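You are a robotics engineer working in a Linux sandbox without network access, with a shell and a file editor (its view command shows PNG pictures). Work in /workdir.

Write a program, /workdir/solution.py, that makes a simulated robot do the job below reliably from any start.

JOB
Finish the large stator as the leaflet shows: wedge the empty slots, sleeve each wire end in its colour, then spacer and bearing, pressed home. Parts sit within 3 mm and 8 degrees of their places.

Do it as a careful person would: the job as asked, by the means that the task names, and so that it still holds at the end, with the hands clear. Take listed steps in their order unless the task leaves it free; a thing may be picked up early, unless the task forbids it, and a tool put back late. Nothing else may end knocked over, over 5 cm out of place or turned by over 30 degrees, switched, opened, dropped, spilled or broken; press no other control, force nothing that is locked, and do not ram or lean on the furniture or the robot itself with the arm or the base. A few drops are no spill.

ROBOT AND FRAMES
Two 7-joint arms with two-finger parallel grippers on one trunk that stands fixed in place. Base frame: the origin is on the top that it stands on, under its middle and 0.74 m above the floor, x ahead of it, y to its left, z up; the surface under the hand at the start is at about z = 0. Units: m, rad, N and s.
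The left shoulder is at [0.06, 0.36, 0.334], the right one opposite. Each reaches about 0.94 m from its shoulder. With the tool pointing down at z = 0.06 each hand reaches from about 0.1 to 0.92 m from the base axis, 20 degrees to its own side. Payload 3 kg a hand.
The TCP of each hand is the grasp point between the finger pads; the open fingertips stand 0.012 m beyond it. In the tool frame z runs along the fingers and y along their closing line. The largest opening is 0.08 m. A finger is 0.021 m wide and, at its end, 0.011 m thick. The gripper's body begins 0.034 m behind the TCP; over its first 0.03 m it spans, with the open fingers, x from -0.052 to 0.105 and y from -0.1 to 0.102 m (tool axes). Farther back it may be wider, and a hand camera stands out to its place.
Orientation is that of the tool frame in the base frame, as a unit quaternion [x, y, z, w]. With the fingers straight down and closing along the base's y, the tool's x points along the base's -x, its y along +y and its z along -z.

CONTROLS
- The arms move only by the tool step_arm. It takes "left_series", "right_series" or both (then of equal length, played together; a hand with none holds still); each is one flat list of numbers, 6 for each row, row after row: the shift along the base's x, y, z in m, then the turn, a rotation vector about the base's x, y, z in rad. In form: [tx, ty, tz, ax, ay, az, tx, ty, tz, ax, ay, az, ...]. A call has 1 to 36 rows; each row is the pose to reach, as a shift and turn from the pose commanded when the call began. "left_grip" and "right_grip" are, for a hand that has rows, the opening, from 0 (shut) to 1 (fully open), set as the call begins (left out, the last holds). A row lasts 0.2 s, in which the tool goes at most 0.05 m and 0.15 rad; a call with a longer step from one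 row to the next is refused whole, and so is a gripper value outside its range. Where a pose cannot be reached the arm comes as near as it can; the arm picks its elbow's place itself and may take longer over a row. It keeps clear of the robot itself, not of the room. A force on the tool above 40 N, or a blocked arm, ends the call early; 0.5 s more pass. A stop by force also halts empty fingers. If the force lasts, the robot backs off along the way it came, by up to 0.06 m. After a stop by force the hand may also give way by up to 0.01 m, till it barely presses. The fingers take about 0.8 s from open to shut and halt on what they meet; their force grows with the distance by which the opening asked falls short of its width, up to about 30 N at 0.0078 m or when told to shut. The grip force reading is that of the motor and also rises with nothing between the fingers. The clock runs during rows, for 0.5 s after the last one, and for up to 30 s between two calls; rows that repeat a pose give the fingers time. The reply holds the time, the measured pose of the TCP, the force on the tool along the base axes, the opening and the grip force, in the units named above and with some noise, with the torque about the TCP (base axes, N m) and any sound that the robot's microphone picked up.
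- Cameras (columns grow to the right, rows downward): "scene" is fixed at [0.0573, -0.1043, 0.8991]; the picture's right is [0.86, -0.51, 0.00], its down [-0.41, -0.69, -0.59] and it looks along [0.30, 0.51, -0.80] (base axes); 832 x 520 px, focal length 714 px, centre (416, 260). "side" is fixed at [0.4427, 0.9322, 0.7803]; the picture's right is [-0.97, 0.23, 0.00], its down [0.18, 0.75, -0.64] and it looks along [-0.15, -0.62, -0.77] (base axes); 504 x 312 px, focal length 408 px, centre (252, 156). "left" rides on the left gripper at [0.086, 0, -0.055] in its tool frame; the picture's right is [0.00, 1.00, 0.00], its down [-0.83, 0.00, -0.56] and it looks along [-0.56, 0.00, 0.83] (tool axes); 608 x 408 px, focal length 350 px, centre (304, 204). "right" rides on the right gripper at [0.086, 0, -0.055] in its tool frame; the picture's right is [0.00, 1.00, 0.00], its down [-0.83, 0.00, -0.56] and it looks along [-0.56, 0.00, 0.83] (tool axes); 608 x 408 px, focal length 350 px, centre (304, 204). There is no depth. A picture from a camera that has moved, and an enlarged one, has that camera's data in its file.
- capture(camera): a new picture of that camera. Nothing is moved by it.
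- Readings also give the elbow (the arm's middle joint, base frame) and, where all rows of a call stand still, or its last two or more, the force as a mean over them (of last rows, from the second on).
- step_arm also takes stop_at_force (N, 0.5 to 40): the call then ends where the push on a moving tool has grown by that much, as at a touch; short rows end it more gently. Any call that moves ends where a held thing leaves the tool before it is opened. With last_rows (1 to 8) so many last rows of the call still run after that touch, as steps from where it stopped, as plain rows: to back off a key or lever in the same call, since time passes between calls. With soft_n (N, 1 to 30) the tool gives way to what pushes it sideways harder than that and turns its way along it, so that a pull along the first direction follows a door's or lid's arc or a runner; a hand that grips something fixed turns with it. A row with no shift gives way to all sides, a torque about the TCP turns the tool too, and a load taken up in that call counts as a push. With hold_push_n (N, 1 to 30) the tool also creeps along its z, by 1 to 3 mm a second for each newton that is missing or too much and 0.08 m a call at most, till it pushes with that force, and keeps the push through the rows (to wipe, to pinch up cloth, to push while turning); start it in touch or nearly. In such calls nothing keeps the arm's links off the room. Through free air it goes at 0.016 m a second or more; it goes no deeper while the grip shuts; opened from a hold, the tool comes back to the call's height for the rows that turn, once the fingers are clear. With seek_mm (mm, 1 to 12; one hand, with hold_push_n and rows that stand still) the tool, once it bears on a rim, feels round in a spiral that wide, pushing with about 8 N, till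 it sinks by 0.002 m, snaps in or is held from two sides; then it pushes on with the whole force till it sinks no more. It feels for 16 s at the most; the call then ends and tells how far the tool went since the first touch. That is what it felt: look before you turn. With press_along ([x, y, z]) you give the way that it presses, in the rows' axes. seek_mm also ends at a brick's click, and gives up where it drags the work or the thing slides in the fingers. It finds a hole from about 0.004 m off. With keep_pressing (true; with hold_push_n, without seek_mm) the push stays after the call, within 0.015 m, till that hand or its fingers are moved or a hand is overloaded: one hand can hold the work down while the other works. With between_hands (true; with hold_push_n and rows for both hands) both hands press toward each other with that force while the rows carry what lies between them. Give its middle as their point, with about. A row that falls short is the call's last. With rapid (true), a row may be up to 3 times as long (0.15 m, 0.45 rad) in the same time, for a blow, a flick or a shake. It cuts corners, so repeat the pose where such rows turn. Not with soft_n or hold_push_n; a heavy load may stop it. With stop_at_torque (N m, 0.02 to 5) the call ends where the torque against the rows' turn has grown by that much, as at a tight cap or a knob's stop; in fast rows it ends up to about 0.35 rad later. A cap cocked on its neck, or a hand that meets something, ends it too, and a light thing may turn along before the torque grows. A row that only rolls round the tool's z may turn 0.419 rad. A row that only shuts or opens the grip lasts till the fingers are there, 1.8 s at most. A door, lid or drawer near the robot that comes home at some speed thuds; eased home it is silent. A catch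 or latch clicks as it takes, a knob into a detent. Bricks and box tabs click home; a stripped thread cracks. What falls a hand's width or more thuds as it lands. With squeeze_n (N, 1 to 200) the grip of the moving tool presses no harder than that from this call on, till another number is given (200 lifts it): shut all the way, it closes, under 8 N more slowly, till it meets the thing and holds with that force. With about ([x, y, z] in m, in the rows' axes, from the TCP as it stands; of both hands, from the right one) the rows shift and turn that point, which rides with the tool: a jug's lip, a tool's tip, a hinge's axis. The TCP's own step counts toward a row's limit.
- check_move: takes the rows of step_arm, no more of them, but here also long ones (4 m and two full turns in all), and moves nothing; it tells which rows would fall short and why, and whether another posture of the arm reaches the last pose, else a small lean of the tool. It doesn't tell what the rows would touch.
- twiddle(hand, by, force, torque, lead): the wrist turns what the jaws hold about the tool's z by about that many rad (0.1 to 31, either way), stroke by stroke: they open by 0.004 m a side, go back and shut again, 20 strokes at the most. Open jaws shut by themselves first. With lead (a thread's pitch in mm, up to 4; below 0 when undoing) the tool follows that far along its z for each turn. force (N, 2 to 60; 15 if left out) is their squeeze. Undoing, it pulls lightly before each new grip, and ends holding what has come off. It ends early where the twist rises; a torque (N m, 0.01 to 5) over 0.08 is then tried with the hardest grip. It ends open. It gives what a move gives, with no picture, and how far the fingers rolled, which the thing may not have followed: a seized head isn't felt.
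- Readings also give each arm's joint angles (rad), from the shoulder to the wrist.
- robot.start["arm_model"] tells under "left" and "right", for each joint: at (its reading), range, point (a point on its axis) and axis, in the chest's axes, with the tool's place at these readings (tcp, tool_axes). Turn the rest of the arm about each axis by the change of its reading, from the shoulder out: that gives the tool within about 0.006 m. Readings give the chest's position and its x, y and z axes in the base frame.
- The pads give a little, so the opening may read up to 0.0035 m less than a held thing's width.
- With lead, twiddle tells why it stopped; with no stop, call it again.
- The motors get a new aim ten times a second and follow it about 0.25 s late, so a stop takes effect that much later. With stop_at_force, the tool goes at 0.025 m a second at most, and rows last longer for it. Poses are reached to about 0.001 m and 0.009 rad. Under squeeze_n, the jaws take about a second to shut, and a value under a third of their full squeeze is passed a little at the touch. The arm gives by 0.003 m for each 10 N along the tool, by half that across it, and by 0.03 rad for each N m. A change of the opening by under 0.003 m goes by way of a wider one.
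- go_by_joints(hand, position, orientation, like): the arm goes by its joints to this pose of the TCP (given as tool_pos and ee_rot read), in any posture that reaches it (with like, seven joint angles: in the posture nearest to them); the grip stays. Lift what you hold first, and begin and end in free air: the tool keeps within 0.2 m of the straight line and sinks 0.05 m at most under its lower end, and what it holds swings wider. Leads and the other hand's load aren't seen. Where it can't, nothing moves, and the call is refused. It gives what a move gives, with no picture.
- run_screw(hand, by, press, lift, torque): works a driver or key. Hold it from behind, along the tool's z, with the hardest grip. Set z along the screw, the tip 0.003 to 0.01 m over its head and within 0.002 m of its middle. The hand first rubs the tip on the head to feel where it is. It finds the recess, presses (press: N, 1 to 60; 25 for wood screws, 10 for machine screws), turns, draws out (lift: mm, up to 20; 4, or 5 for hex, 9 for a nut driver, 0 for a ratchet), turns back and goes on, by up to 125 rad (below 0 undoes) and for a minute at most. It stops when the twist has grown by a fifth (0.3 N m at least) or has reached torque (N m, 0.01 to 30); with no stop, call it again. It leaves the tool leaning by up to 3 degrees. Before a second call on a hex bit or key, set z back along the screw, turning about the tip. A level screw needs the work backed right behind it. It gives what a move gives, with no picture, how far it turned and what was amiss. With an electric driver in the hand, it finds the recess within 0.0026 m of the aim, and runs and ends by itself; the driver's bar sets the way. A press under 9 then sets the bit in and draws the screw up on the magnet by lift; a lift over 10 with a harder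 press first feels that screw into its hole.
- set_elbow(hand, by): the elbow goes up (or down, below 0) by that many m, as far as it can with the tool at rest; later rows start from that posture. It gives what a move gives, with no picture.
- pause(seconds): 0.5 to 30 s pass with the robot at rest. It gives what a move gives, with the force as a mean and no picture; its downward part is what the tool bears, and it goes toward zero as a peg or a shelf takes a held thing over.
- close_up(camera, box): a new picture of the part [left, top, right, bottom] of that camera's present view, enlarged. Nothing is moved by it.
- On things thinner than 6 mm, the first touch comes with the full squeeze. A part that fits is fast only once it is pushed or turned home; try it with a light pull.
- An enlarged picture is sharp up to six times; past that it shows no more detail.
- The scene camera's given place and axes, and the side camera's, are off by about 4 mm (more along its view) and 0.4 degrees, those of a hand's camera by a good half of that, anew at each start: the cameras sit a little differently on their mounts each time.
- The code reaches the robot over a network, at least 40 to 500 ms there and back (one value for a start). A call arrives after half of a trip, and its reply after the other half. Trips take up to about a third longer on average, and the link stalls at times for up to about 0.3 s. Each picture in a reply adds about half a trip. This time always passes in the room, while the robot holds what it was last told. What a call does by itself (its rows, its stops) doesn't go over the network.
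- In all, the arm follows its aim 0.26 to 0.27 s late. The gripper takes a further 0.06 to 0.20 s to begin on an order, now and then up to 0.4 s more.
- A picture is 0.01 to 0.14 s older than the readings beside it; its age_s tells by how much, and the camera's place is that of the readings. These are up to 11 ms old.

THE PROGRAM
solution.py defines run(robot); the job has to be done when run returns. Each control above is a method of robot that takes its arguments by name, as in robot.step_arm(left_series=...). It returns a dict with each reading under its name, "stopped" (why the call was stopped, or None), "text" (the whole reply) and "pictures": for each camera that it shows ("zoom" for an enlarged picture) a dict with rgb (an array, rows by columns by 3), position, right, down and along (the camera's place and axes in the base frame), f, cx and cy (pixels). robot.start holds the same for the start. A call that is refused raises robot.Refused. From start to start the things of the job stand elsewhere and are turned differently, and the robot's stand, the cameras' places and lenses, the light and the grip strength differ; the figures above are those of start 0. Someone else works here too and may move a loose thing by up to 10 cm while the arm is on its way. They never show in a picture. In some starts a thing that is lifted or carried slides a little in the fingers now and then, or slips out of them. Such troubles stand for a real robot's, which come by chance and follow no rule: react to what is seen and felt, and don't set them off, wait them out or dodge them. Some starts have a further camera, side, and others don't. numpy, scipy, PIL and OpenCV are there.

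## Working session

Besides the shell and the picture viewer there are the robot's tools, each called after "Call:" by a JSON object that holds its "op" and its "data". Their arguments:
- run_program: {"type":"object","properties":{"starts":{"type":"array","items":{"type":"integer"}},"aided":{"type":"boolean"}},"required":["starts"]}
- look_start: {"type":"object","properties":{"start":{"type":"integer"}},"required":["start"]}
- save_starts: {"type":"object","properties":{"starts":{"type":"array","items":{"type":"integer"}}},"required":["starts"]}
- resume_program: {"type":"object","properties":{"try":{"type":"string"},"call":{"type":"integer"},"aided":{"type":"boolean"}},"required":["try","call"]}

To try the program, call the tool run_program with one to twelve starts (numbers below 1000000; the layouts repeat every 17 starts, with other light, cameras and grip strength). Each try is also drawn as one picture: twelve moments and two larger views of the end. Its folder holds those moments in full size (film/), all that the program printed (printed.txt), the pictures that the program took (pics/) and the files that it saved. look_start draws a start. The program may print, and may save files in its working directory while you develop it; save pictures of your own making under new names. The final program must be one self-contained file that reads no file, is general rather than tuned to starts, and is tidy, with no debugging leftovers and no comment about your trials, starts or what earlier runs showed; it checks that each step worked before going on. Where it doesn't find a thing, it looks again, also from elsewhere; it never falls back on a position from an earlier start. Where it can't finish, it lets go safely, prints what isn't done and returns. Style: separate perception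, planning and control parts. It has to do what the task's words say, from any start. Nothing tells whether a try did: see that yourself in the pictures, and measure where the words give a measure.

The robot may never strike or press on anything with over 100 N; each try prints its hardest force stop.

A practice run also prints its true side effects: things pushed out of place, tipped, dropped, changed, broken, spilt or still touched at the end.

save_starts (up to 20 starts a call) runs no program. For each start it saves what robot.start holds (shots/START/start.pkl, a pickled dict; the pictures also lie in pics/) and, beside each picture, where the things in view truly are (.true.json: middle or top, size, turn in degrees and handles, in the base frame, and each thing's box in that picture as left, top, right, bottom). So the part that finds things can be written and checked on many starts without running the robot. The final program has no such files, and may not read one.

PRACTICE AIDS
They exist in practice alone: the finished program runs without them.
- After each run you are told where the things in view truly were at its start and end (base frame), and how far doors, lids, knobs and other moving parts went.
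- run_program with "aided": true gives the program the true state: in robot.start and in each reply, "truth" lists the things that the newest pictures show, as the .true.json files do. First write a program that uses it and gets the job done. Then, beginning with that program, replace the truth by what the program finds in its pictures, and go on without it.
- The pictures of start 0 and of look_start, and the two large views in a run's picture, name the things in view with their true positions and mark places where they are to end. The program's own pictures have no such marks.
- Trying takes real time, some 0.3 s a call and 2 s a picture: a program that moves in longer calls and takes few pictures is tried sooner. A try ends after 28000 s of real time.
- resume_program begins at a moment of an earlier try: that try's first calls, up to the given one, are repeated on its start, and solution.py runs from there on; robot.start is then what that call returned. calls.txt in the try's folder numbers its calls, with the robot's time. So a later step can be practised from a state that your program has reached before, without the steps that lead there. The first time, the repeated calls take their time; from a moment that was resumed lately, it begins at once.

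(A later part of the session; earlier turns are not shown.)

```bash
cd /workdir; ls; wc -l src/*.py
```

```text
__pycache__
dev
old
pics
runs
shots
solution.py
src
start0
   216 src/00_head.py
   250 src/10_picture.py
   169 src/20_find.py
   174 src/25_measure.py
   551 src/30_plan.py
   151 src/40_control.py
   374 src/50_job.py
    69 src/90_debug.py
  1954 total
```

```bash
cd /workdir; cat src/00_head.py src/10_picture.py
```

```text
"""Finish the large stator: wedges, then sleeves, then spacer and bearing.

Perception finds the things by colour from above and measures them by their
edges from close by.  Planning picks hand, grasp and arm posture for each part.
Control moves the arms, and the job at the end ties the three together.

Units are m, rad and N.  A pose is a 4 x 4 matrix in the base frame.
"""
from collections import Counter
from dataclasses import dataclass, field, replace
from itertools import permutations

import cv2
import numpy as np
from scipy.optimize import least_squares
from scipy.sparse.csgraph import dijkstra
from scipy.spatial.distance import cdist
from scipy.spatial.transform import Rotation

MM = 1e-3
DEG = np.pi / 180
HANDS = ('left', 'right')


class Setback(Exception):
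    """A step did not work; the message tells what was seen or felt."""


class Slip(Setback):
    """The held part has left the fingers."""


# ==========================================================================
# Geometry and the things of the job
# ==========================================================================

def pose(place=(0, 0, 0), axes=np.eye(3)):
    result = np.eye(4)
    result[:3, :3], result[:3, 3] = axes, place
    return result


def shift(x=0.0, y=0.0, z=0.0):
    return pose((x, y, z))


def turn(x=0.0, y=0.0, z=0.0):
    return pose(axes=Rotation.from_rotvec([x, y, z]).as_matrix())


def nudge(step):
    """The pose for a shift and a rotation vector, six numbers in all."""
    return shift(*step[:3]) @ turn(*step[3:6])


def rotation_between(old, new):
    return Rotation.from_matrix(new[..., :3, :3] @ np.swapaxes(old[..., :3, :3], -1, -2)).as_rotvec()


def carried(frame, points):
    return points @ frame[:3, :3].T + frame[:3, 3]


def yawed(frame, yaw):
    """The frame turned about the upright through its origin."""
    return pose(frame[:3, 3], turn(z=yaw)[:3, :3] @ frame[:3, :3])


def squared(frame, direction):
    """The frame turned about its origin so that the nearest of its axes lies along the direction."""
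    cosines = direction @ frame[:3, :3]
    nearest = np.abs(cosines).argmax()
    correction = Rotation.align_vectors([direction], [frame[:3, nearest] * np.sign(cosines[nearest])])[0]
    return pose(frame[:3, 3], correction.as_matrix() @ frame[:3, :3])


def grid(*axes):
    return np.stack(np.meshgrid(*axes, indexing='ij'), -1).reshape(-1, len(axes))


def span(reach, step):
    count = round(reach / step)
    return np.arange(-count, count + 1) * step


@dataclass(frozen=True)
class Shape:
    """A kind of part.  Its frame lies in its top face, with z up and y along its width."""
    name: str
    length: float
    width: float
    thickness: float
    bore: float
    bevel: float       # of its rims, or the length of a wedge's point
    stored: float      # height of its top where it waits
    hold: float        # the TCP grips it this far above its top
    radius: float      # of its seat, from the stator's axis
    entry: float       # height at which its foot meets the seat
    caught: float      # with its foot this far in, the seat guides it
    release: float     # height of its top when it is let go
    home: float        # height of its top when it is home
    straddle: float    # opening of the fingertips that press it home


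WEDGE = Shape('wedge', *np.array([28, 11.4, 3.2, 0, 3.5, 34, 3, 55.5, 68, 4.5, 90, 73, 0]) * MM)
SLEEVE = Shape('sleeve', *np.array([32, 6.6, 6.6, 3.4, 0, 46, -2, 36, 115, 8, 110, 110, 4.5]) * MM)
SPACER = Shape('spacer', *np.array([12, 22, 22, 12.4, 0.75, 12, 3, 0, 113.3, 1.2, 95, 89, 16]) * MM)
BEARING = Shape('bearing', *np.array([10, 32, 32, 12.2, 0.5, 10, 4.5, 0, 113.3, 1.2, 103, 99, 16]) * MM)
RINGS = (SPACER, BEARING)
SLEEVE_COLOURS = ('black', 'red', 'yellow', 'blue')

STATOR_RADIUS, RIM_TOP, WINDING_TOP, COLLAR_TOP = np.array([62.5, 65, 74, 77.5]) * MM
SLOT_ANGLES = np.arange(12) * 30 * DEG
WIRE_ANGLES = (45 + 90 * np.arange(4)) * DEG
NEST_DEPTH, NEST_WIDTH, NEST_TOP = np.array([114, 148, 6.5]) * MM
RACK_LENGTH, RACK_WIDTH, RACK_TOP, PEG_TOP = np.array([160, 44, 16, 28]) * MM
RACK_STATIONS = np.array([-60, -20, 20, 60]) * MM
LEAFLET_WIDTH, LEAFLET_HEIGHT, LEAFLET_LEAN, LEAFLET_DEPTH = 0.42, 0.265, 0.138, 0.193


def sides_of(shape):
    """The ways in which a part can lie: its turn about its length, and its height and width then."""
    on_edge = [(turn(z=np.pi / 2), shape.width, shape.thickness)]
    return [(turn(), shape.thickness, shape.width)] + on_edge * (shape is WEDGE)


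def box_round(frame, shape, margin=0.0):
    """The corners of a box round a part at this pose."""
    x, y = shape.thickness / 2 + margin, shape.width / 2 + margin
    return carried(frame, grid([-x, x], [-y, y], [-shape.length - margin, margin]))


def box_distance(u, v, half_u, half_v):
    return np.maximum(np.abs(u) - half_u, np.abs(v) - half_v)


def gap(one, other):
    """The level distance between two poses."""
    return np.linalg.norm(one[:2, 3] - other[:2, 3])


@dataclass(eq=False)
class Part:
    shape: Shape
    colour: str
    pose: np.ndarray
    leaning: bool = False      # it rests on something else than the ground, and its pose is not sure

    @property
    def upright(self):
        return abs(self.pose[2, 2]) > 0.7

    @property
    def on_edge(self):
        return self.shape is WEDGE and abs(self.pose[2, 1]) > 0.7

    @property
    def plain(self):
        """How far down a wedge is plain to see: the foot of one that stands is in the rack or in the shade."""
        return WEDGE.stored - RACK_TOP if self.upright else WEDGE.length

    @property
    def middle(self):
        return self.pose @ shift(z=-self.shape.length / 2)

    @property
    def levelled(self):
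        """Its pose once it has settled on the nearest of its sides."""
        return squared(self.middle, np.array([0, 0, 1])) @ shift(z=self.shape.length / 2)


@dataclass(eq=False)
class Seat:
    """A place on the stator that wants a part.  It is 'empty', or the part is 'on' it, or 'home'."""
    shape: Shape
    colour: str
    angle: float
    state: str = 'empty'

    def pose(self, stator, top):
        return stator @ turn(z=self.angle) @ shift(self.shape.radius, 0, top)

    def __str__(self):
        if self.shape is WEDGE:
            return f'wedge at {self.angle / DEG:.0f} degrees'
        return f'{self.colour} {self.shape.name}'


@dataclass
class Scene:
    """What is known of the table.  The frames of stator, leaflet and racks lie in its top."""
    stator: np.ndarray = None
    leaflet: np.ndarray = None
    racks: list = field(default_factory=list)
    parts: list = field(default_factory=list)
    seats: list = field(default_factory=list)
    spots: list = field(default_factory=list)

    def ground(self, points):
        """The height of the table, nest, rack or stator under these points."""
        x, y, _ = np.moveaxis(carried(np.linalg.inv(self.stator), points), -1, 0)
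        height = NEST_TOP * (box_distance(x, y, NEST_DEPTH / 2, NEST_WIDTH / 2) < 0)
        for rack in self.racks:
            u, v, _ = np.moveaxis(carried(np.linalg.inv(rack), points), -1, 0)
            height = np.where(box_distance(u, v, RACK_LENGTH / 2, RACK_WIDTH / 2) < 0, RACK_TOP, height)
        return np.where(np.hypot(x, y) < STATOR_RADIUS, WINDING_TOP, height)

    def laid_down(self, part, frame):
        """The part as it comes to rest when it is let go at this pose.  A wedge on its edge is tipped over along its x."""
        part = Part(part.shape, part.colour, frame)
        if part.on_edge:
            part.pose = frame @ shift(WEDGE.width / 2 + WEDGE.thickness / 2) @ turn(z=np.pi / 2)
        drop = box_round(part.levelled, part.shape)[:, 2].min() - self.ground(part.middle[:3, 3])
        return replace(part, pose=shift(z=-drop) @ part.levelled)


# ==========================================================================
# Perception: pictures, colours and edges
# ==========================================================================

# Limits of log(red / green) and log(blue / green) in white light.
TINTS = {
    'table': ((-0.40, -0.36), (-0.07, -0.02)),
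    'wood': ((0.10, -0.72), (0.46, -0.26)),
    'copper': ((0.42, -0.70), (0.95, -0.08)),
    'brass': ((-0.15, -1.80), (0.36, -0.36)),
    'steel': ((-0.08, -0.16), (0.20, 0.14)),
    'white': ((-0.08, -0.27), (0.22, 0.14)),
    'black': ((-0.15, -0.32), (0.30, 0.20)),
    'red': ((0.72, -0.90), (4.00, 0.40)),
    'yellow': ((-0.05, -4.00), (0.50, -0.76)),
    'blue': ((-3.00, 0.24), (0.16, 3.00)),
}
TABLE_TINT = np.array([-0.18, -0.19])
GLARE = 225


def camera_pose(data):
    axes = np.array([data['right'], data['down'], data['along']]).T
    return pose(data['position'], Rotation.from_matrix(axes).as_matrix())


def tint_of(rgb):
    level = np.log(np.maximum(rgb, 0) + 4)
    return level[..., [0, 2]] - level[..., [1]]


class Picture:
    """A picture with its camera.  The mount corrects the camera's given pose."""

    def __init__(self, data, mount=np.eye(4), cast=np.zeros(2)):
        self.rgb = cv2.GaussianBlur(np.asarray(data['rgb'], np.float32), (0, 0), 0.8)
        self.given = camera_pose(data)
        self.camera = self.given @ mount
        self.focal = data['f']
        self.centre = np.array([data['cx'], data['cy']]) - 0.5
        self.cast = cast
        self.brightness = np.median(self.rgb[::8, ::8].max(-1))
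        self.tensors = {}

    def project(self, points):
        local = (points - self.camera[:3, 3]) @ self.camera[:3, :3]
        return self.centre + self.focal * local[..., :2] / np.maximum(local[..., 2:], MM)

    def scale(self, points):
        """Pixels per metre at these points."""
        return self.focal / np.maximum((points - self.camera[:3, 3]) @ self.camera[:3, 2], MM)

    def shows(self, points, border=2):
        pixels = self.project(points)
        return ((pixels >= border) & (pixels < np.array(self.rgb.shape[1::-1]) - border)).all(-1)

    def sample(self, image, points):
        pixels = np.atleast_2d(self.project(points)).astype(np.float32)
        pixels = pixels.reshape(-1, *pixels.shape[-2:])
        values = cv2.remap(image, pixels[..., 0], pixels[..., 1], cv2.INTER_LINEAR)
        return values.reshape(points.shape[:-1] + image.shape[2:])

    def balance(self):
        """Take the colour cast from the green table, which fills most of an overview."""
        tint = tint_of(self.rgb[::4, ::4]).reshape(-1, 2)
        green = (tint < [-0.03, 0.03]).all(1)
        self.cast = np.median(tint[green if green.any() else ~green], 0) - TABLE_TINT

    def is_colour(self, colour, points):
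        """For each point, 1 where the picture shows this colour there, else 0."""
        rgb = self.sample(self.rgb, points)
        tint, (low, high) = tint_of(rgb) - self.cast, TINTS[colour]
        found = ((tint > low) & (tint < high)).all(-1)
        if colour == 'black':
            level = rgb.max(-1) / self.brightness
            found = (found & (level < 0.72)) | ((level < 0.3) & (np.abs(tint) < 0.4).all(-1))
        if colour in ('white', 'steel'):
            found = (found & (rgb.max(-1) > 0.5 * self.brightness)) | (rgb.min(-1) > GLARE)
        if colour == 'brass':
            found |= rgb[..., :2].min(-1) > 0.8 * GLARE
        return (found & self.shows(points)).astype(np.float32)

    def normals(self, edges):
        pixels = self.project(edges[:, :3])
        along = self.project(edges[:, :3] + 0.1 * MM * edges[:, 3:]) - pixels
        along /= np.linalg.norm(along, axis=1, keepdims=True) + 1e-12
        return pixels, along, along[:, ::-1] * [-1, 1]

    def tensor(self, blur):
        """The products of the picture's gradients, blurred over that many pixels."""
        if blur not in self.tensors:
            gx, gy = cv2.Sobel(self.rgb, -1, 1, 0) / 8, cv2.Sobel(self.rgb, -1, 0, 1) / 8
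            products = np.dstack([(gx * gx).sum(2), (gx * gy).sum(2), (gy * gy).sum(2)])
            self.tensors[blur] = cv2.GaussianBlur(products, (0, 0), blur)
        return self.tensors[blur]

    def edge_scores(self, edges, offsets, blur):
        """How well the picture's edges run along the model's, from -1 to 1, at each offset."""
        tensor = self.tensor(max(0.7, round(2 * blur * np.median(self.scale(edges[:, :3]))) / 2))
        nx, ny = self.normals(edges)[2].T
        xx, xy, yy = np.moveaxis(self.sample(tensor, edges[None, :, :3] + offsets[:, None]), -1, 0)
        across = xx * nx * nx + 2 * xy * nx * ny + yy * ny * ny
        return ((2 * across - xx - yy) / (xx + yy + 20)).mean(1)

    def find_edges(self, edges, reach):
        """The strongest edge across each model edge: which were found, their pixels and normals."""
        pixels, along, across = self.normals(edges)
        radius = np.ceil(np.clip(reach * np.median(self.scale(edges[:, :3])), 2, 60))
        steps, profile = span(radius + 1, 0.5), 0
        for aside in (-1.5, 0, 1.5):
            at = (pixels[:, None] + steps[:, None] * across[:, None] + aside * along[:, None]).astype(np.float32)
            profile = profile + cv2.remap(self.rgb, at[..., 0], at[..., 1], cv2.INTER_CUBIC) / 3
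        slope = np.linalg.norm(profile[:, 2:] - profile[:, :-2], axis=2)
        peak = slope.argmax(1)
        inner = np.clip(peak, 1, slope.shape[1] - 2)
        before, top, after = (slope[np.arange(len(peak)), inner + k] for k in (-1, 0, 1))
        offset = steps[inner + 1] + 0.25 * (before - after) / np.minimum(before - 2 * top + after, -1e-6)
        found = self.shows(edges[:, :3], radius + 3) & (peak == inner) & (top > 4)
        return found, (pixels + offset[:, None] * across)[found], across[found]


# Edge models are rows of a point and the edge's direction there.

def line(start, end, count=6):
    start, end = np.array(start, float), np.array(end, float)
    points = start + np.linspace(0.15, 0.85, count)[:, None] * (end - start)
    return np.c_[points, np.tile((end - start) / np.linalg.norm(end - start), (count, 1))]


def arc(centre, radius, count=24, first=0.0, last=2 * np.pi):
    angle = np.linspace(first, last, count, endpoint=False)
    cos, sin, zero = np.cos(angle), np.sin(angle), np.zeros(count)
    return np.c_[np.array(centre) + radius * np.c_[cos, sin, zero], -sin, cos, zero]


def rectangle(x, half_x, half_y, z):
    return np.vstack([line((x + s * half_x, -half_y, z), (x + s * half_x, half_y, z)) for s in (-1, 1)]
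                     + [line((x - half_x, s * half_y, z), (x + half_x, s * half_y, z), 3) for s in (-1, 1)])


def placed(frame, edges):
    return np.c_[carried(frame, edges[:, :3]), edges[:, 3:] @ frame[:3, :3].T]


def stator_edges():
    """The rim, the wedges that it comes with, the liners of the other slots, and the collars."""
    rim = arc((0, 0, RIM_TOP), STATOR_RADIUS, 8, 5 * DEG, 28 * DEG)
    wedge = rectangle(WEDGE.radius, 1.62 * MM, 5.8 * MM, WEDGE.home)
    slit = [line((58.5 * MM, y, RIM_TOP), (62 * MM, y, RIM_TOP), 3) for y in (-1.46 * MM, 1.46 * MM)]
    liner = np.vstack([rectangle(52.1 * MM, 1.5 * MM, 6.17 * MM, WEDGE.entry)] + slit)
    collar = arc((SLEEVE.radius, 0, COLLAR_TOP), 4.97 * MM)
    return np.vstack([placed(turn(z=a), np.vstack([rim, wedge if k % 3 else liner]))
                      for k, a in enumerate(SLOT_ANGLES)] + [placed(turn(z=a), collar) for a in WIRE_ANGLES])


def wedge_edges(eye, depth):
    """The outline of a wedge as seen from the eye (in its frame).  Where it is sunk in, its top counts too."""
    x, y = WEDGE.thickness / 2, WEDGE.width / 2
    corners = grid([-x, x], [-y, y], [0, -min(depth, WEDGE.length - WEDGE.bevel)])
    if depth == WEDGE.length:
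        corners = np.vstack([corners, grid([-0.65 * MM, 0.65 * MM], [-4.2 * MM, 4.2 * MM], [-depth])])
    sight = (corners - eye) @ np.linalg.svd([corners.mean(0) - eye])[2].T
    flat = np.float32(sight[:, 1:] / sight[:, :1] * np.linalg.norm(eye))
    hull = cv2.convexHull(flat, returnPoints=False).ravel()
    sides = [(a, b) for a, b in zip(hull, np.roll(hull, 1)) if depth == WEDGE.length or corners[a, 2] != corners[b, 2]]
    edges = [line(corners[a], corners[b], int(np.clip(np.linalg.norm(flat[a] - flat[b]) / MM, 2, 12))) for a, b in sides]
    return np.vstack(edges if depth == WEDGE.length else edges + [rectangle(0, x, y, 0)])


def tube_edges(shape, eye):
    """The edges of a sleeve or ring that show from the eye (in its frame)."""
    outer, inner, bevel = shape.width / 2, shape.bore / 2, shape.bevel
    off_axis, near = np.linalg.norm(eye[:2]), np.arctan2(eye[1], eye[0])
    aside = np.arccos(outer / max(off_axis, 1.01 * outer))
    front, back = (near - aside, near + aside), (near + aside, near - aside + 2 * np.pi)
    inset = bevel * (eye[2] < off_axis)      # seen from low down, the flat faces hide the bevels
    edges = [arc((0, 0, -bevel), outer, 18, *front), arc((0, 0, bevel - inset - shape.length), outer - inset, 14, *front)]
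    if eye[2] > 0:
        edges += [arc((0, 0, inset - bevel), outer - inset, 18, *back),
                  arc((0, 0, inset - bevel), inner + inset, 12, *front), arc((0, 0, -bevel), inner, 12, *back)]
    count = int(np.clip(shape.length / outer * 3, 4, 16))
    flanks = [(outer * np.cos(angle), outer * np.sin(angle)) for angle in front]
    return np.vstack(edges + [line((*flank, -bevel), (*flank, bevel - shape.length), count) for flank in flanks])


def edge_score(picture, edges):
    return picture.edge_scores(edges, np.zeros((1, 3)), 0.15 * MM)[0]


def fit_edges(pictures, model, sigma, reaches, first=0.0):
    """The numbers, with a prior of that sigma about zero, that lay model(numbers, picture) on the edges."""
    sigma = np.asarray(sigma)
    numbers = np.zeros(len(sigma)) + first
    for reach in reaches:
        targets = [picture.find_edges(model(numbers, picture), reach) for picture in pictures]

        def gaps(trial):
            result = []
            for picture, (found, pixels, across) in zip(pictures, targets):
                points = model(trial, picture)[found, :3]
                result.append(((picture.project(points) - pixels) * across).sum(1) / picture.scale(points))
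            return np.concatenate(result)

        gap = gaps(numbers)
        slopes = np.array([(gaps(numbers + 1e-5 * unit) - gap) / 1e-5 for unit in np.eye(len(sigma))]).T
        step = np.zeros(len(sigma))
        for _ in range(8):
            left = gap + slopes @ step
            weight = 1 / (1 + (left / max(reach / 5, 0.08 * MM)) ** 2) / (0.2 * MM) ** 2
            step -= np.linalg.solve(slopes.T @ (slopes * weight[:, None]) + np.diag(sigma ** -2),
                                    slopes.T @ (weight * left) + (numbers + step) / sigma ** 2)
        numbers = numbers + step
    return numbers


# Views map pictures to the edges, in a thing's own frame, that each should show of it.

def views_of(pictures, shape, frame, depth=WEDGE.length):
    """The edges that a part at this pose would show in each picture.  A wedge shows down to that depth."""
    eyes = {picture: carried(np.linalg.inv(frame), picture.camera[:3, 3]) for picture in pictures}
    return {picture: wedge_edges(eye, depth) if shape is WEDGE else tube_edges(shape, eye)
            for picture, eye in eyes.items()}


def best(candidates):
    """Of (score, thing) pairs, the one with the highest score."""
    return max(candidates, key=lambda candidate: candidate[0])


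def search_shifts(views, frame, offsets, blur):
    """The best (score, pose) among these shifts of the frame."""
    scores = np.mean([picture.edge_scores(placed(frame, edges), offsets, blur) for picture, edges in views.items()], 0)
    return scores.max(), shift(*offsets[scores.argmax()]) @ frame


def search_level(views, frame, reach, step, yaws=(0.0,)):
    """The best (score, pose) among level shifts and turns of the frame."""
    offsets = grid(span(reach, step), span(reach, step), [0.0])
    return best(search_shifts(views, yawed(frame, yaw), offsets, 0.4 * step) for yaw in yaws)


def refine(views, frame, sigma, reaches=(1.2 * MM, 0.8 * MM, 0.5 * MM, 0.4 * MM)):
    """The (score, pose) after a fit with these priors: for shifts in the base's axes, and turns in the frame's."""
    def moved(numbers):
        return shift(*numbers[:3]) @ frame @ turn(*numbers[3:])

    fitted = moved(fit_edges(list(views), lambda numbers, picture: placed(moved(numbers), views[picture]), sigma, reaches))
    return np.mean([edge_score(picture, placed(fitted, edges)) for picture, edges in views.items()]), fitted
```

```bash
cd /workdir; cat src/50_job.py
```

```text
# ==========================================================================
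# The job
# ==========================================================================

CLEAR_HEIGHT = 0.42
SURVEY_PLACES = ((0.385, 0.25, 0.55), (0.385, 0.48, 0.45), (0.385, 0.05, 0.45), (0.28, 0.28, 0.45))      # of the camera
TOUCH, PUSH, PRESS = 3.5, 7.0, 15.0
PROBES = np.array([(0, 0), (0, 0), (1, 0), (-1, 0), (0, 1), (0, -1), (2, 0), (-2, 0), (1, 0), (-1, 0)]) * 1.2 * MM
COSTLY = 13.0      # a part is rather moved to a bare spot first than taken to its seat by a plan that costs more
MOST_TRIES, MOST_SETBACKS = 8, 20


class Job:
    def __init__(self, robot):
        self.robot, self.scene = robot, Scene()
        self.planner = Planner(robot.start, self.scene)
        self.arms = {hand: Arm(robot, hand, self.planner) for hand in HANDS}
        self.arm = self.arms['right']
        self.seat = self.transfer = self.stroke = None      # those under way
        self.held = None      # the pose, in the tool frame, of the part in the fingers
        self.tries, self.set_down = Counter(), []

    # Getting about

    def use(self, hand):
        """Let this hand work, with the other one out of its way."""
        if hand != self.arm.hand:
            self.arm.travel(PARKED[self.arm.hand])
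            self.arms[hand].reply = self.arm.reply
            self.arm = self.arms[hand]
        if self.arm.mount is None and self.scene.seats:
            self.study_stator()

    def approach(self, stroke):
        """Go to the top of a stroke, and make sure that the arm can go down it."""
        self.stroke = stroke
        self.arm.travel(stroke.posture, stroke.high)
        if not self.arm.reaches(stroke.low):
            raise Setback('the place is out of reach')

    def withdraw(self):
        """Go back up the stroke that is under way."""
        stroke, self.stroke = self.stroke, None
        if stroke is not None:
            self.arm.rise(stroke.high[2, 3])

    def visit(self, views):
        """Go to one view after another with open fingers, leaving out those that the arm doesn't get to."""
        for view in views:
            try:
                self.arm.travel(view.posture, view.high)
            except Setback:
                continue
            self.arm.grip(FULL_OPENING)
            yield view

    # Looking

    def overviews(self):
        """Pictures of the table from above, from one place after another."""
        self.use('left')
        for place in SURVEY_PLACES:
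            tool = pose(place, [[0, 1, 0], [1, 0, 0], [0, 0, -1]]) @ np.linalg.inv(self.arm.camera)
            for _ in self.visit(self.planner.strokes('left', [tool], FULL_OPENING, shortest=0)):
                yield self.arm.overview()

    def pictures_of(self, points, distances):
        """Close pictures of these points from several sides."""
        views = plan_views(self.planner, self.arm.hand, self.arm.camera, points.mean(0), distances)
        return [self.arm.look(points) for _ in self.visit(views)]

    def stator_outline(self):
        return carried(self.scene.stator, arc((0, 0, RIM_TOP), STATOR_RADIUS + 12 * MM)[:, :3])

    def survey(self):
        """Find the stator, the things round it, and how far the job has come."""
        scene = self.scene
        for picture in self.overviews():
            show('survey',picture,np.zeros((0,6))) #DBG
            stator = find_stator(picture)
            if stator is not None:
                scene.stator = stator
                read_overview(picture, scene)
                self.study_stator()
                picture.camera = picture.given @ self.arm.mount
                record('survey',self.arm.last,picture=picture,scene=scene) #DBG
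                read_overview(picture, scene)
                log('survey',[(p.colour,p.pose[:2,3].round(3)) for p in scene.parts],len(scene.spots),'spots') #DBG
                return
        raise Setback('the stator is not found')

    def study_stator(self, final=False):
        """Look at the stator from all sides: that gives its pose, the camera's mount, and the state of the seats.

        A fallen part may hide a seat, so those that are done are doubted only at the final look.
        """
        scene = self.scene
        pictures = self.pictures_of(self.stator_outline(), (0.33, 0.21, 0.21, 0.21))
        if len(pictures) < 2:
            raise Setback('the arm gets to no place from where to see the stator')
        record('calib',self.arm.last,pictures=pictures,scene=scene,hand=self.arm.hand) #DBG
        scene.stator, self.arm.mount = calibrate(pictures, scene.stator)
        for p in pictures: show('calib',p,placed(self.scene.stator,stator_edges())) #DBG
        if not scene.seats:
            scene.seats = order_seats(self.planner, find_seats(pictures, scene.stator))
        for seat in scene.seats:
            if seat.state != 'home' or (final and seat.shape not in RINGS):
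                seat.state = seat_state(pictures, scene.stator, seat)

    def sight_stator(self):
        """Measure the stator anew from where the hand is.  Returns the picture."""
        picture = self.arm.look(self.stator_outline())
        self.scene.stator = measure_stator(picture, self.scene.stator)
        return picture

    def sight_held(self, touched):
        """Measure anew how the part sits in the fingers."""
        arm, shape = self.arm, self.transfer.part.shape
        picture = arm.look(box_round(arm.pose @ self.held, shape, 10 * MM))
        record('held',arm.last,picture=picture,tool=arm.pose,part=self.transfer.part,held=self.held,opening=arm.width,touched=touched) #DBG
        self.held = measure_held(picture, arm.pose, shape, self.held, arm.width, touched)
        log('    pose-aim',((arm.pose-arm.aim)[:3,3]*1e3).round(2),'stator',(self.scene.stator[:3,3]*1e3).round(1)) #DBG
        true_held(arm.last,arm.pose@self.held,self.transfer.part) #DBG

    def search(self, seat):
        """Find a part for the seat, wherever it stands or lies."""
        scene, shape = self.scene, seat.shape
        for picture in self.overviews():
            show('search',picture,np.zeros((0,6))); record('search',self.arm.last,picture=picture,scene=scene,seat=seat) #DBG
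            racks, parts = find_racks(picture, scene.stator)
            scene.racks += [rack for rack in racks if all(gap(rack, known) > RACK_WIDTH / 2 for known in scene.racks)]
            parts = [part for part in parts if part.colour == seat.colour]
            if parts:
                return parts
            guesses = [part for part in self.set_down if part.colour == seat.colour]
            guesses += guess_lying(picture, scene, shape, seat.colour) + guess_upright(picture, scene, shape, seat.colour)
            fits = sorted((measure_loose([picture], guess) for guess in guesses),
                          key=lambda fit: 0.2 * (gap(fit[1].middle, scene.stator) < STATOR_RADIUS) - fit[0])      # it has look-alikes
            log('  guesses',[(round(s,2),'UL'[not g.upright],g.middle[:2,3].round(3)) for s,g in fits[:4]]) #DBG
            for guess in [guess for score, guess in fits[:2] if score > 0.35]:
                pictures = self.pictures_of(box_round(guess.pose, shape, 20 * MM), (0.23, 0.23))
                record('loose',self.arm.last,pictures=[picture]+pictures,guess=guess,scene=scene) #DBG
                score, part = measure_loose([picture] + pictures, guess)
                if score > 0.45 and part.middle[2, 3] > scene.ground(part.middle[:3, 3]) - 5 * MM:
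                    truth(self.robot,scene) #DBG
                    return [part]
        truth(self.robot,scene) #DBG
        self.tries[seat] += 2
        raise Setback('no part for it is found')

    # Handling

    def take(self, transfer):
        """Pick the part up."""
        self.use(transfer.pick.hand)
        arm, part, grip, stroke = self.arm, transfer.part, transfer.grip, transfer.pick
        arm.grip(grip.opening)
        self.approach(stroke)
        goal = shift(z=-grip.hover) @ stroke.low
        planned = part.pose = goal @ grip.held
        arm.glide(shift(z=SHORT_STROKE) @ stroke.low)
        pictures = [arm.look(box_round(part.pose, part.shape, 10 * MM))]
        part.pose = measure_part(pictures, part)
        goal = pose(part.pose[:3, 3]) @ turn(z=rotation_between(planned, part.pose)[2]) @ pose(-planned[:3, 3]) @ goal
        arm.glide(shift(z=(12 if grip.hover else 22) * MM) @ goal)
        stopped = ( #DBG
        arm.move(shift(z=-2 * grip.hover) @ goal, 0.7 * MM if grip.hover else 3 * MM, rest=2, force=TOUCH if grip.hover else 5.0)
        ) #DBG
        log('  pick err',((arm.pose-goal)[:3,3]*1e3).round(2),bool(stopped),arm.reading('contact_force')) #DBG
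        if arm.pose[2, 3] > goal[2, 3] + 3 * MM + grip.hover:
            raise Setback('the fingers met something')
        pictures.append(arm.look(box_round(part.pose, part.shape, 6 * MM)))
        part.pose = measure_part(pictures, part)
        arm.grip(0)
        log('  width',arm.width,arm.reading('contact_force')) #DBG
        if not max(grip.width - 3.5 * MM, 0.8 * MM) < arm.width < grip.opening - 6 * MM:
            arm.grip(grip.opening)
            raise Setback('the grip missed')
        seen = np.linalg.inv(arm.pose) @ part.middle
        seen[1, 3] = 0      # the pads centre the part and square it
        self.held = squared(seen, np.array([0, 1, 0])) @ shift(z=part.shape.length / 2)
        log('  held0',((self.held-grip.held)[:3,3]*1e3).round(2),(rotation_between(grip.held,self.held)/DEG).round(1)) #DBG
        self.scene.parts.remove(part)
        self.transfer, arm.load, arm.gripped = transfer, box_round(self.held, part.shape, 4 * MM), arm.width
        self.withdraw()
        maybe_drop(self,part) #DBG

    def put_down(self, stroke):
        """Lower the held part till it touches, and let it go.  A wedge can be fitted only once it lies flat."""
        arm, part, grip = self.arm, self.transfer.part, self.transfer.grip
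        self.approach(stroke)
        arm.glide(shift(z=15 * MM) @ stroke.low)
        arm.move(shift(z=-10 * MM) @ stroke.low, MM, force=TOUCH)
        log('  put err',((arm.pose-stroke.low)[:3,3]*1e3).round(2)) #DBG
        frame = arm.pose @ self.held
        self.scene.parts.append(self.scene.laid_down(part, frame))
        self.set_down.append(self.scene.laid_down(part, frame))
        arm.let_go(grip.opening)
        if replace(part, pose=frame).on_edge:
            arm.rise(arm.aim[2, 3] + 5 * MM)
            arm.glide(shift(*14 * MM * frame[:2, 0]) @ arm.aim)
        self.withdraw()

    def tool_at(self, seat, top, probe=(0, 0)):
        """The tool's pose, on the stroke under way, that has the held part's top at this height over its seat."""
        heading = symmetries(seat.shape)[self.stroke.index]
        return seat.pose(self.scene.stator, top) @ heading @ shift(*probe) @ np.linalg.inv(self.held)

    def feel_in(self, seat, probe):
        """Lower the held part into its seat, this far off the aim.  Returns whether the seat has caught it."""
        arm, shape = self.arm, seat.shape
        over = shape.entry + shape.length

        def lower(top, step, force):
            return arm.move(self.tool_at(seat, top, probe), step, rest=1, force=force)

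        def foot():
            entry = seat.pose(self.scene.stator, shape.entry)
            return carried(np.linalg.inv(entry) @ arm.pose @ self.held, np.array([0, 0, -shape.length]))

        stopped = lower(over + 3 * MM, 3 * MM, TOUCH) or lower(over - 4 * MM, 0.7 * MM, TOUCH)
        log('  entry',probe*1e3,(foot()*1e3).round(2),bool(stopped),arm.reading('contact_force')) #DBG
        if stopped and (shape in RINGS or foot()[2] > -1.5 * MM):
            return foot()[2] < -shape.caught
        if shape is SLEEVE:      # it might swing aside and pass the wire
            lower(over - 10 * MM, 1.5 * MM, PUSH)
            self.sight_held(touched=True)
            log('  aside',(foot()*1e3).round(2)) #DBG
            if np.linalg.norm(foot()[:2]) > 3 * MM or foot()[2] > -shape.caught:
                return False
        lower(shape.release, 1.5 * MM if shape is SLEEVE else 0.7 * MM, PUSH)
        log('  down',(foot()*1e3).round(2),bool(arm.reply['stopped']),arm.reading('contact_force')) #DBG
        return foot()[2] < -shape.caught

    def insert(self, seat):
        """Bring the held part into its seat, and let it go there."""
        arm, grip, over = self.arm, self.transfer.grip, seat.shape.entry + seat.shape.length
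        self.approach(self.transfer.place)
        touched = False
        for probe in PROBES:
            tool = self.tool_at(seat, over + 15 * MM)
            too_low = RIM_TOP + 70 * MM - (tool @ arm.camera)[2, 3]      # for the camera to see the stator
            arm.glide(shift(z=max(min(too_low, self.stroke.high[2, 3] - tool[2, 3]), 0)) @ tool)
            self.sight_stator()
            self.sight_held(touched)
            if np.linalg.norm(rotation_between(grip.held, self.held)) > 7 * DEG:      # the hand must come another way
                self.withdraw()
                grip, touched = replace(grip, held=self.held), False
                places = plan_places(self.planner, arm.hand, seat, grip)
                if not places:
                    raise Setback('the part has swung too far in the fingers')
                self.approach(places[0])
            elif self.feel_in(seat, probe):
                arm.let_go(grip.width + LETTING_GO)
                return self.withdraw()
            else:
                touched = True
                arm.rise(self.tool_at(seat, over + 8 * MM)[2, 3])
        raise Setback('the part does not go in')

    def press(self, seat):
        """Press the part home with the fingertips, and feel where it then stands."""
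        stroke, shape = plan_press(self.planner, seat, self.arm.hand), seat.shape
        if stroke is None:
            raise Setback('neither hand can press there')
        planned = np.linalg.inv(self.scene.stator) @ shift(z=-HOVER) @ stroke.low
        self.use(stroke.hand)
        arm = self.arm
        arm.grip(shape.straddle)
        self.approach(stroke)
        above = shift(z=shape.entry + shape.length - shape.home + 3 * MM)
        arm.glide(above @ self.scene.stator @ planned)
        self.sight_stator()
        home = self.scene.stator @ planned
        arm.glide(above @ home)
        stopped = (arm.move(shift(z=4 * MM) @ home, 1.2 * MM, force=PRESS)
                   or arm.move(shift(z=-9 * MM) @ home, 0.6 * MM, force=PRESS))
        proud = arm.pose[2, 3] - home[2, 3]
        log('press',seat,round(proud*1e3,2),bool(stopped),'snap' in arm.reply['text'],'tilt',round(np.arcsin(home[2,0])/DEG)) #DBG
        if not stopped or abs(proud) > 2.5 * MM:
            raise Setback(f'pressed, the fingertips stand {proud / MM:.1f} mm above its home')
        seat.state = 'home'
        self.withdraw()

    # The order of things

    def advance(self, seat):
        """Do the next step for this seat: press its part home, fit it, or first move it to a better place."""
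        scene = self.scene
        if seat.state == 'on':
            return self.press(seat)
        if seat.shape in RINGS and self.tries[seat] > 2:      # look at it closely this time
            scene.parts = [part for part in scene.parts if part.colour != seat.colour]
        if not any(part.colour == seat.colour for part in scene.parts):
            scene.parts += self.search(seat)
        parts = [part for part in scene.parts if part.colour == seat.colour]
        transfer = plan_transfer(self.planner, parts, seat, self.arm.hand)
        if transfer is None or transfer.cost > COSTLY:
            relocation = plan_relocation(self.planner, parts[0], seat, self.arm.hand)
            if relocation is not None:
                log_plan('RELOCATE',seat,relocation,self) #DBG
                self.take(relocation)
                return self.put_down(relocation.place)
        if transfer is None:
            self.tries[seat] += 2
            raise Setback('neither hand can bring the part there')
        log_plan('',seat,transfer,self) #DBG
        self.take(transfer)
        self.insert(seat)
        self.arm.grip(self.arm.width + APPROACH)
        seat.state = 'on' if seat.shape in RINGS else seat_state([self.sight_stator()], scene.stator, seat)
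        if seat.state == 'empty':
            raise Setback('the part is not seen in its seat')

    def back_off(self):
        """Get the hand clear, and lay down what it holds: on a bare spot, or else where it came from."""
        self.withdraw()
        if self.arm.load is not None:
            transfer = self.transfer
            puts = plan_put_downs(self.planner, transfer.part, transfer.grip, transfer.pick)
            self.put_down(puts[0] if puts else transfer.pick)

    def next_seat(self):
        """The first seat that is not done and still has tries left.  The bearing waits for the spacer."""
        for seat in self.scene.seats:
            if seat.state != 'home' and self.tries[seat] < MOST_TRIES:
                return seat
            if seat.state != 'home' and seat.shape is SPACER:
                break
        return None

    def work(self):
        """Take stock, then fill the seats in their order, till a look at the stator shows nothing more to do."""
        self.seat = None
        self.back_off()
        self.survey()
        while (seat := self.next_seat()) is not None:
            self.seat = seat
            self.tries[seat] += 1
            self.advance(seat)
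            if self.next_seat() is None:
                self.seat = None
                self.study_stator(final=True)

    def do(self):
        for arm in self.arms.values():
            arm.rise(CLEAR_HEIGHT)
        for _ in range(MOST_SETBACKS):
            try:
                self.work()
                break
            except (Setback, self.robot.Refused) as setback:
                print(f'{self.seat or "Taking stock"}: {setback}')
                log('SETBACK',self.seat,setback,'t',self.arm.reply['time'],'tcp',self.arm.pose[:3,3],'w',self.arm.width) #DBG
                show('setback',self.arm.picture(self.robot.capture(camera=self.arm.hand)['pictures'][self.arm.hand]),np.zeros((0,6))) #DBG
                if self.stroke is not None and not isinstance(setback, Slip):
                    self.planner.failed.append(self.stroke)
        try:
            self.back_off()
            self.arm.travel(PARKED[self.arm.hand])
        except (Setback, self.robot.Refused) as setback:
            print(f'Clearing the hands: {setback}')

    def undone(self):
        return [str(seat) for seat in self.scene.seats if seat.state != 'home'] if self.scene.seats else ['everything']


def run(robot):
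    job = Job(robot)
    job.do()
    print('Not done: ' + ', '.join(job.undone()) if job.undone() else 'The stator is finished.')
    log('END',job.undone(),'t',job.arm.reply['time']) #DBG
```

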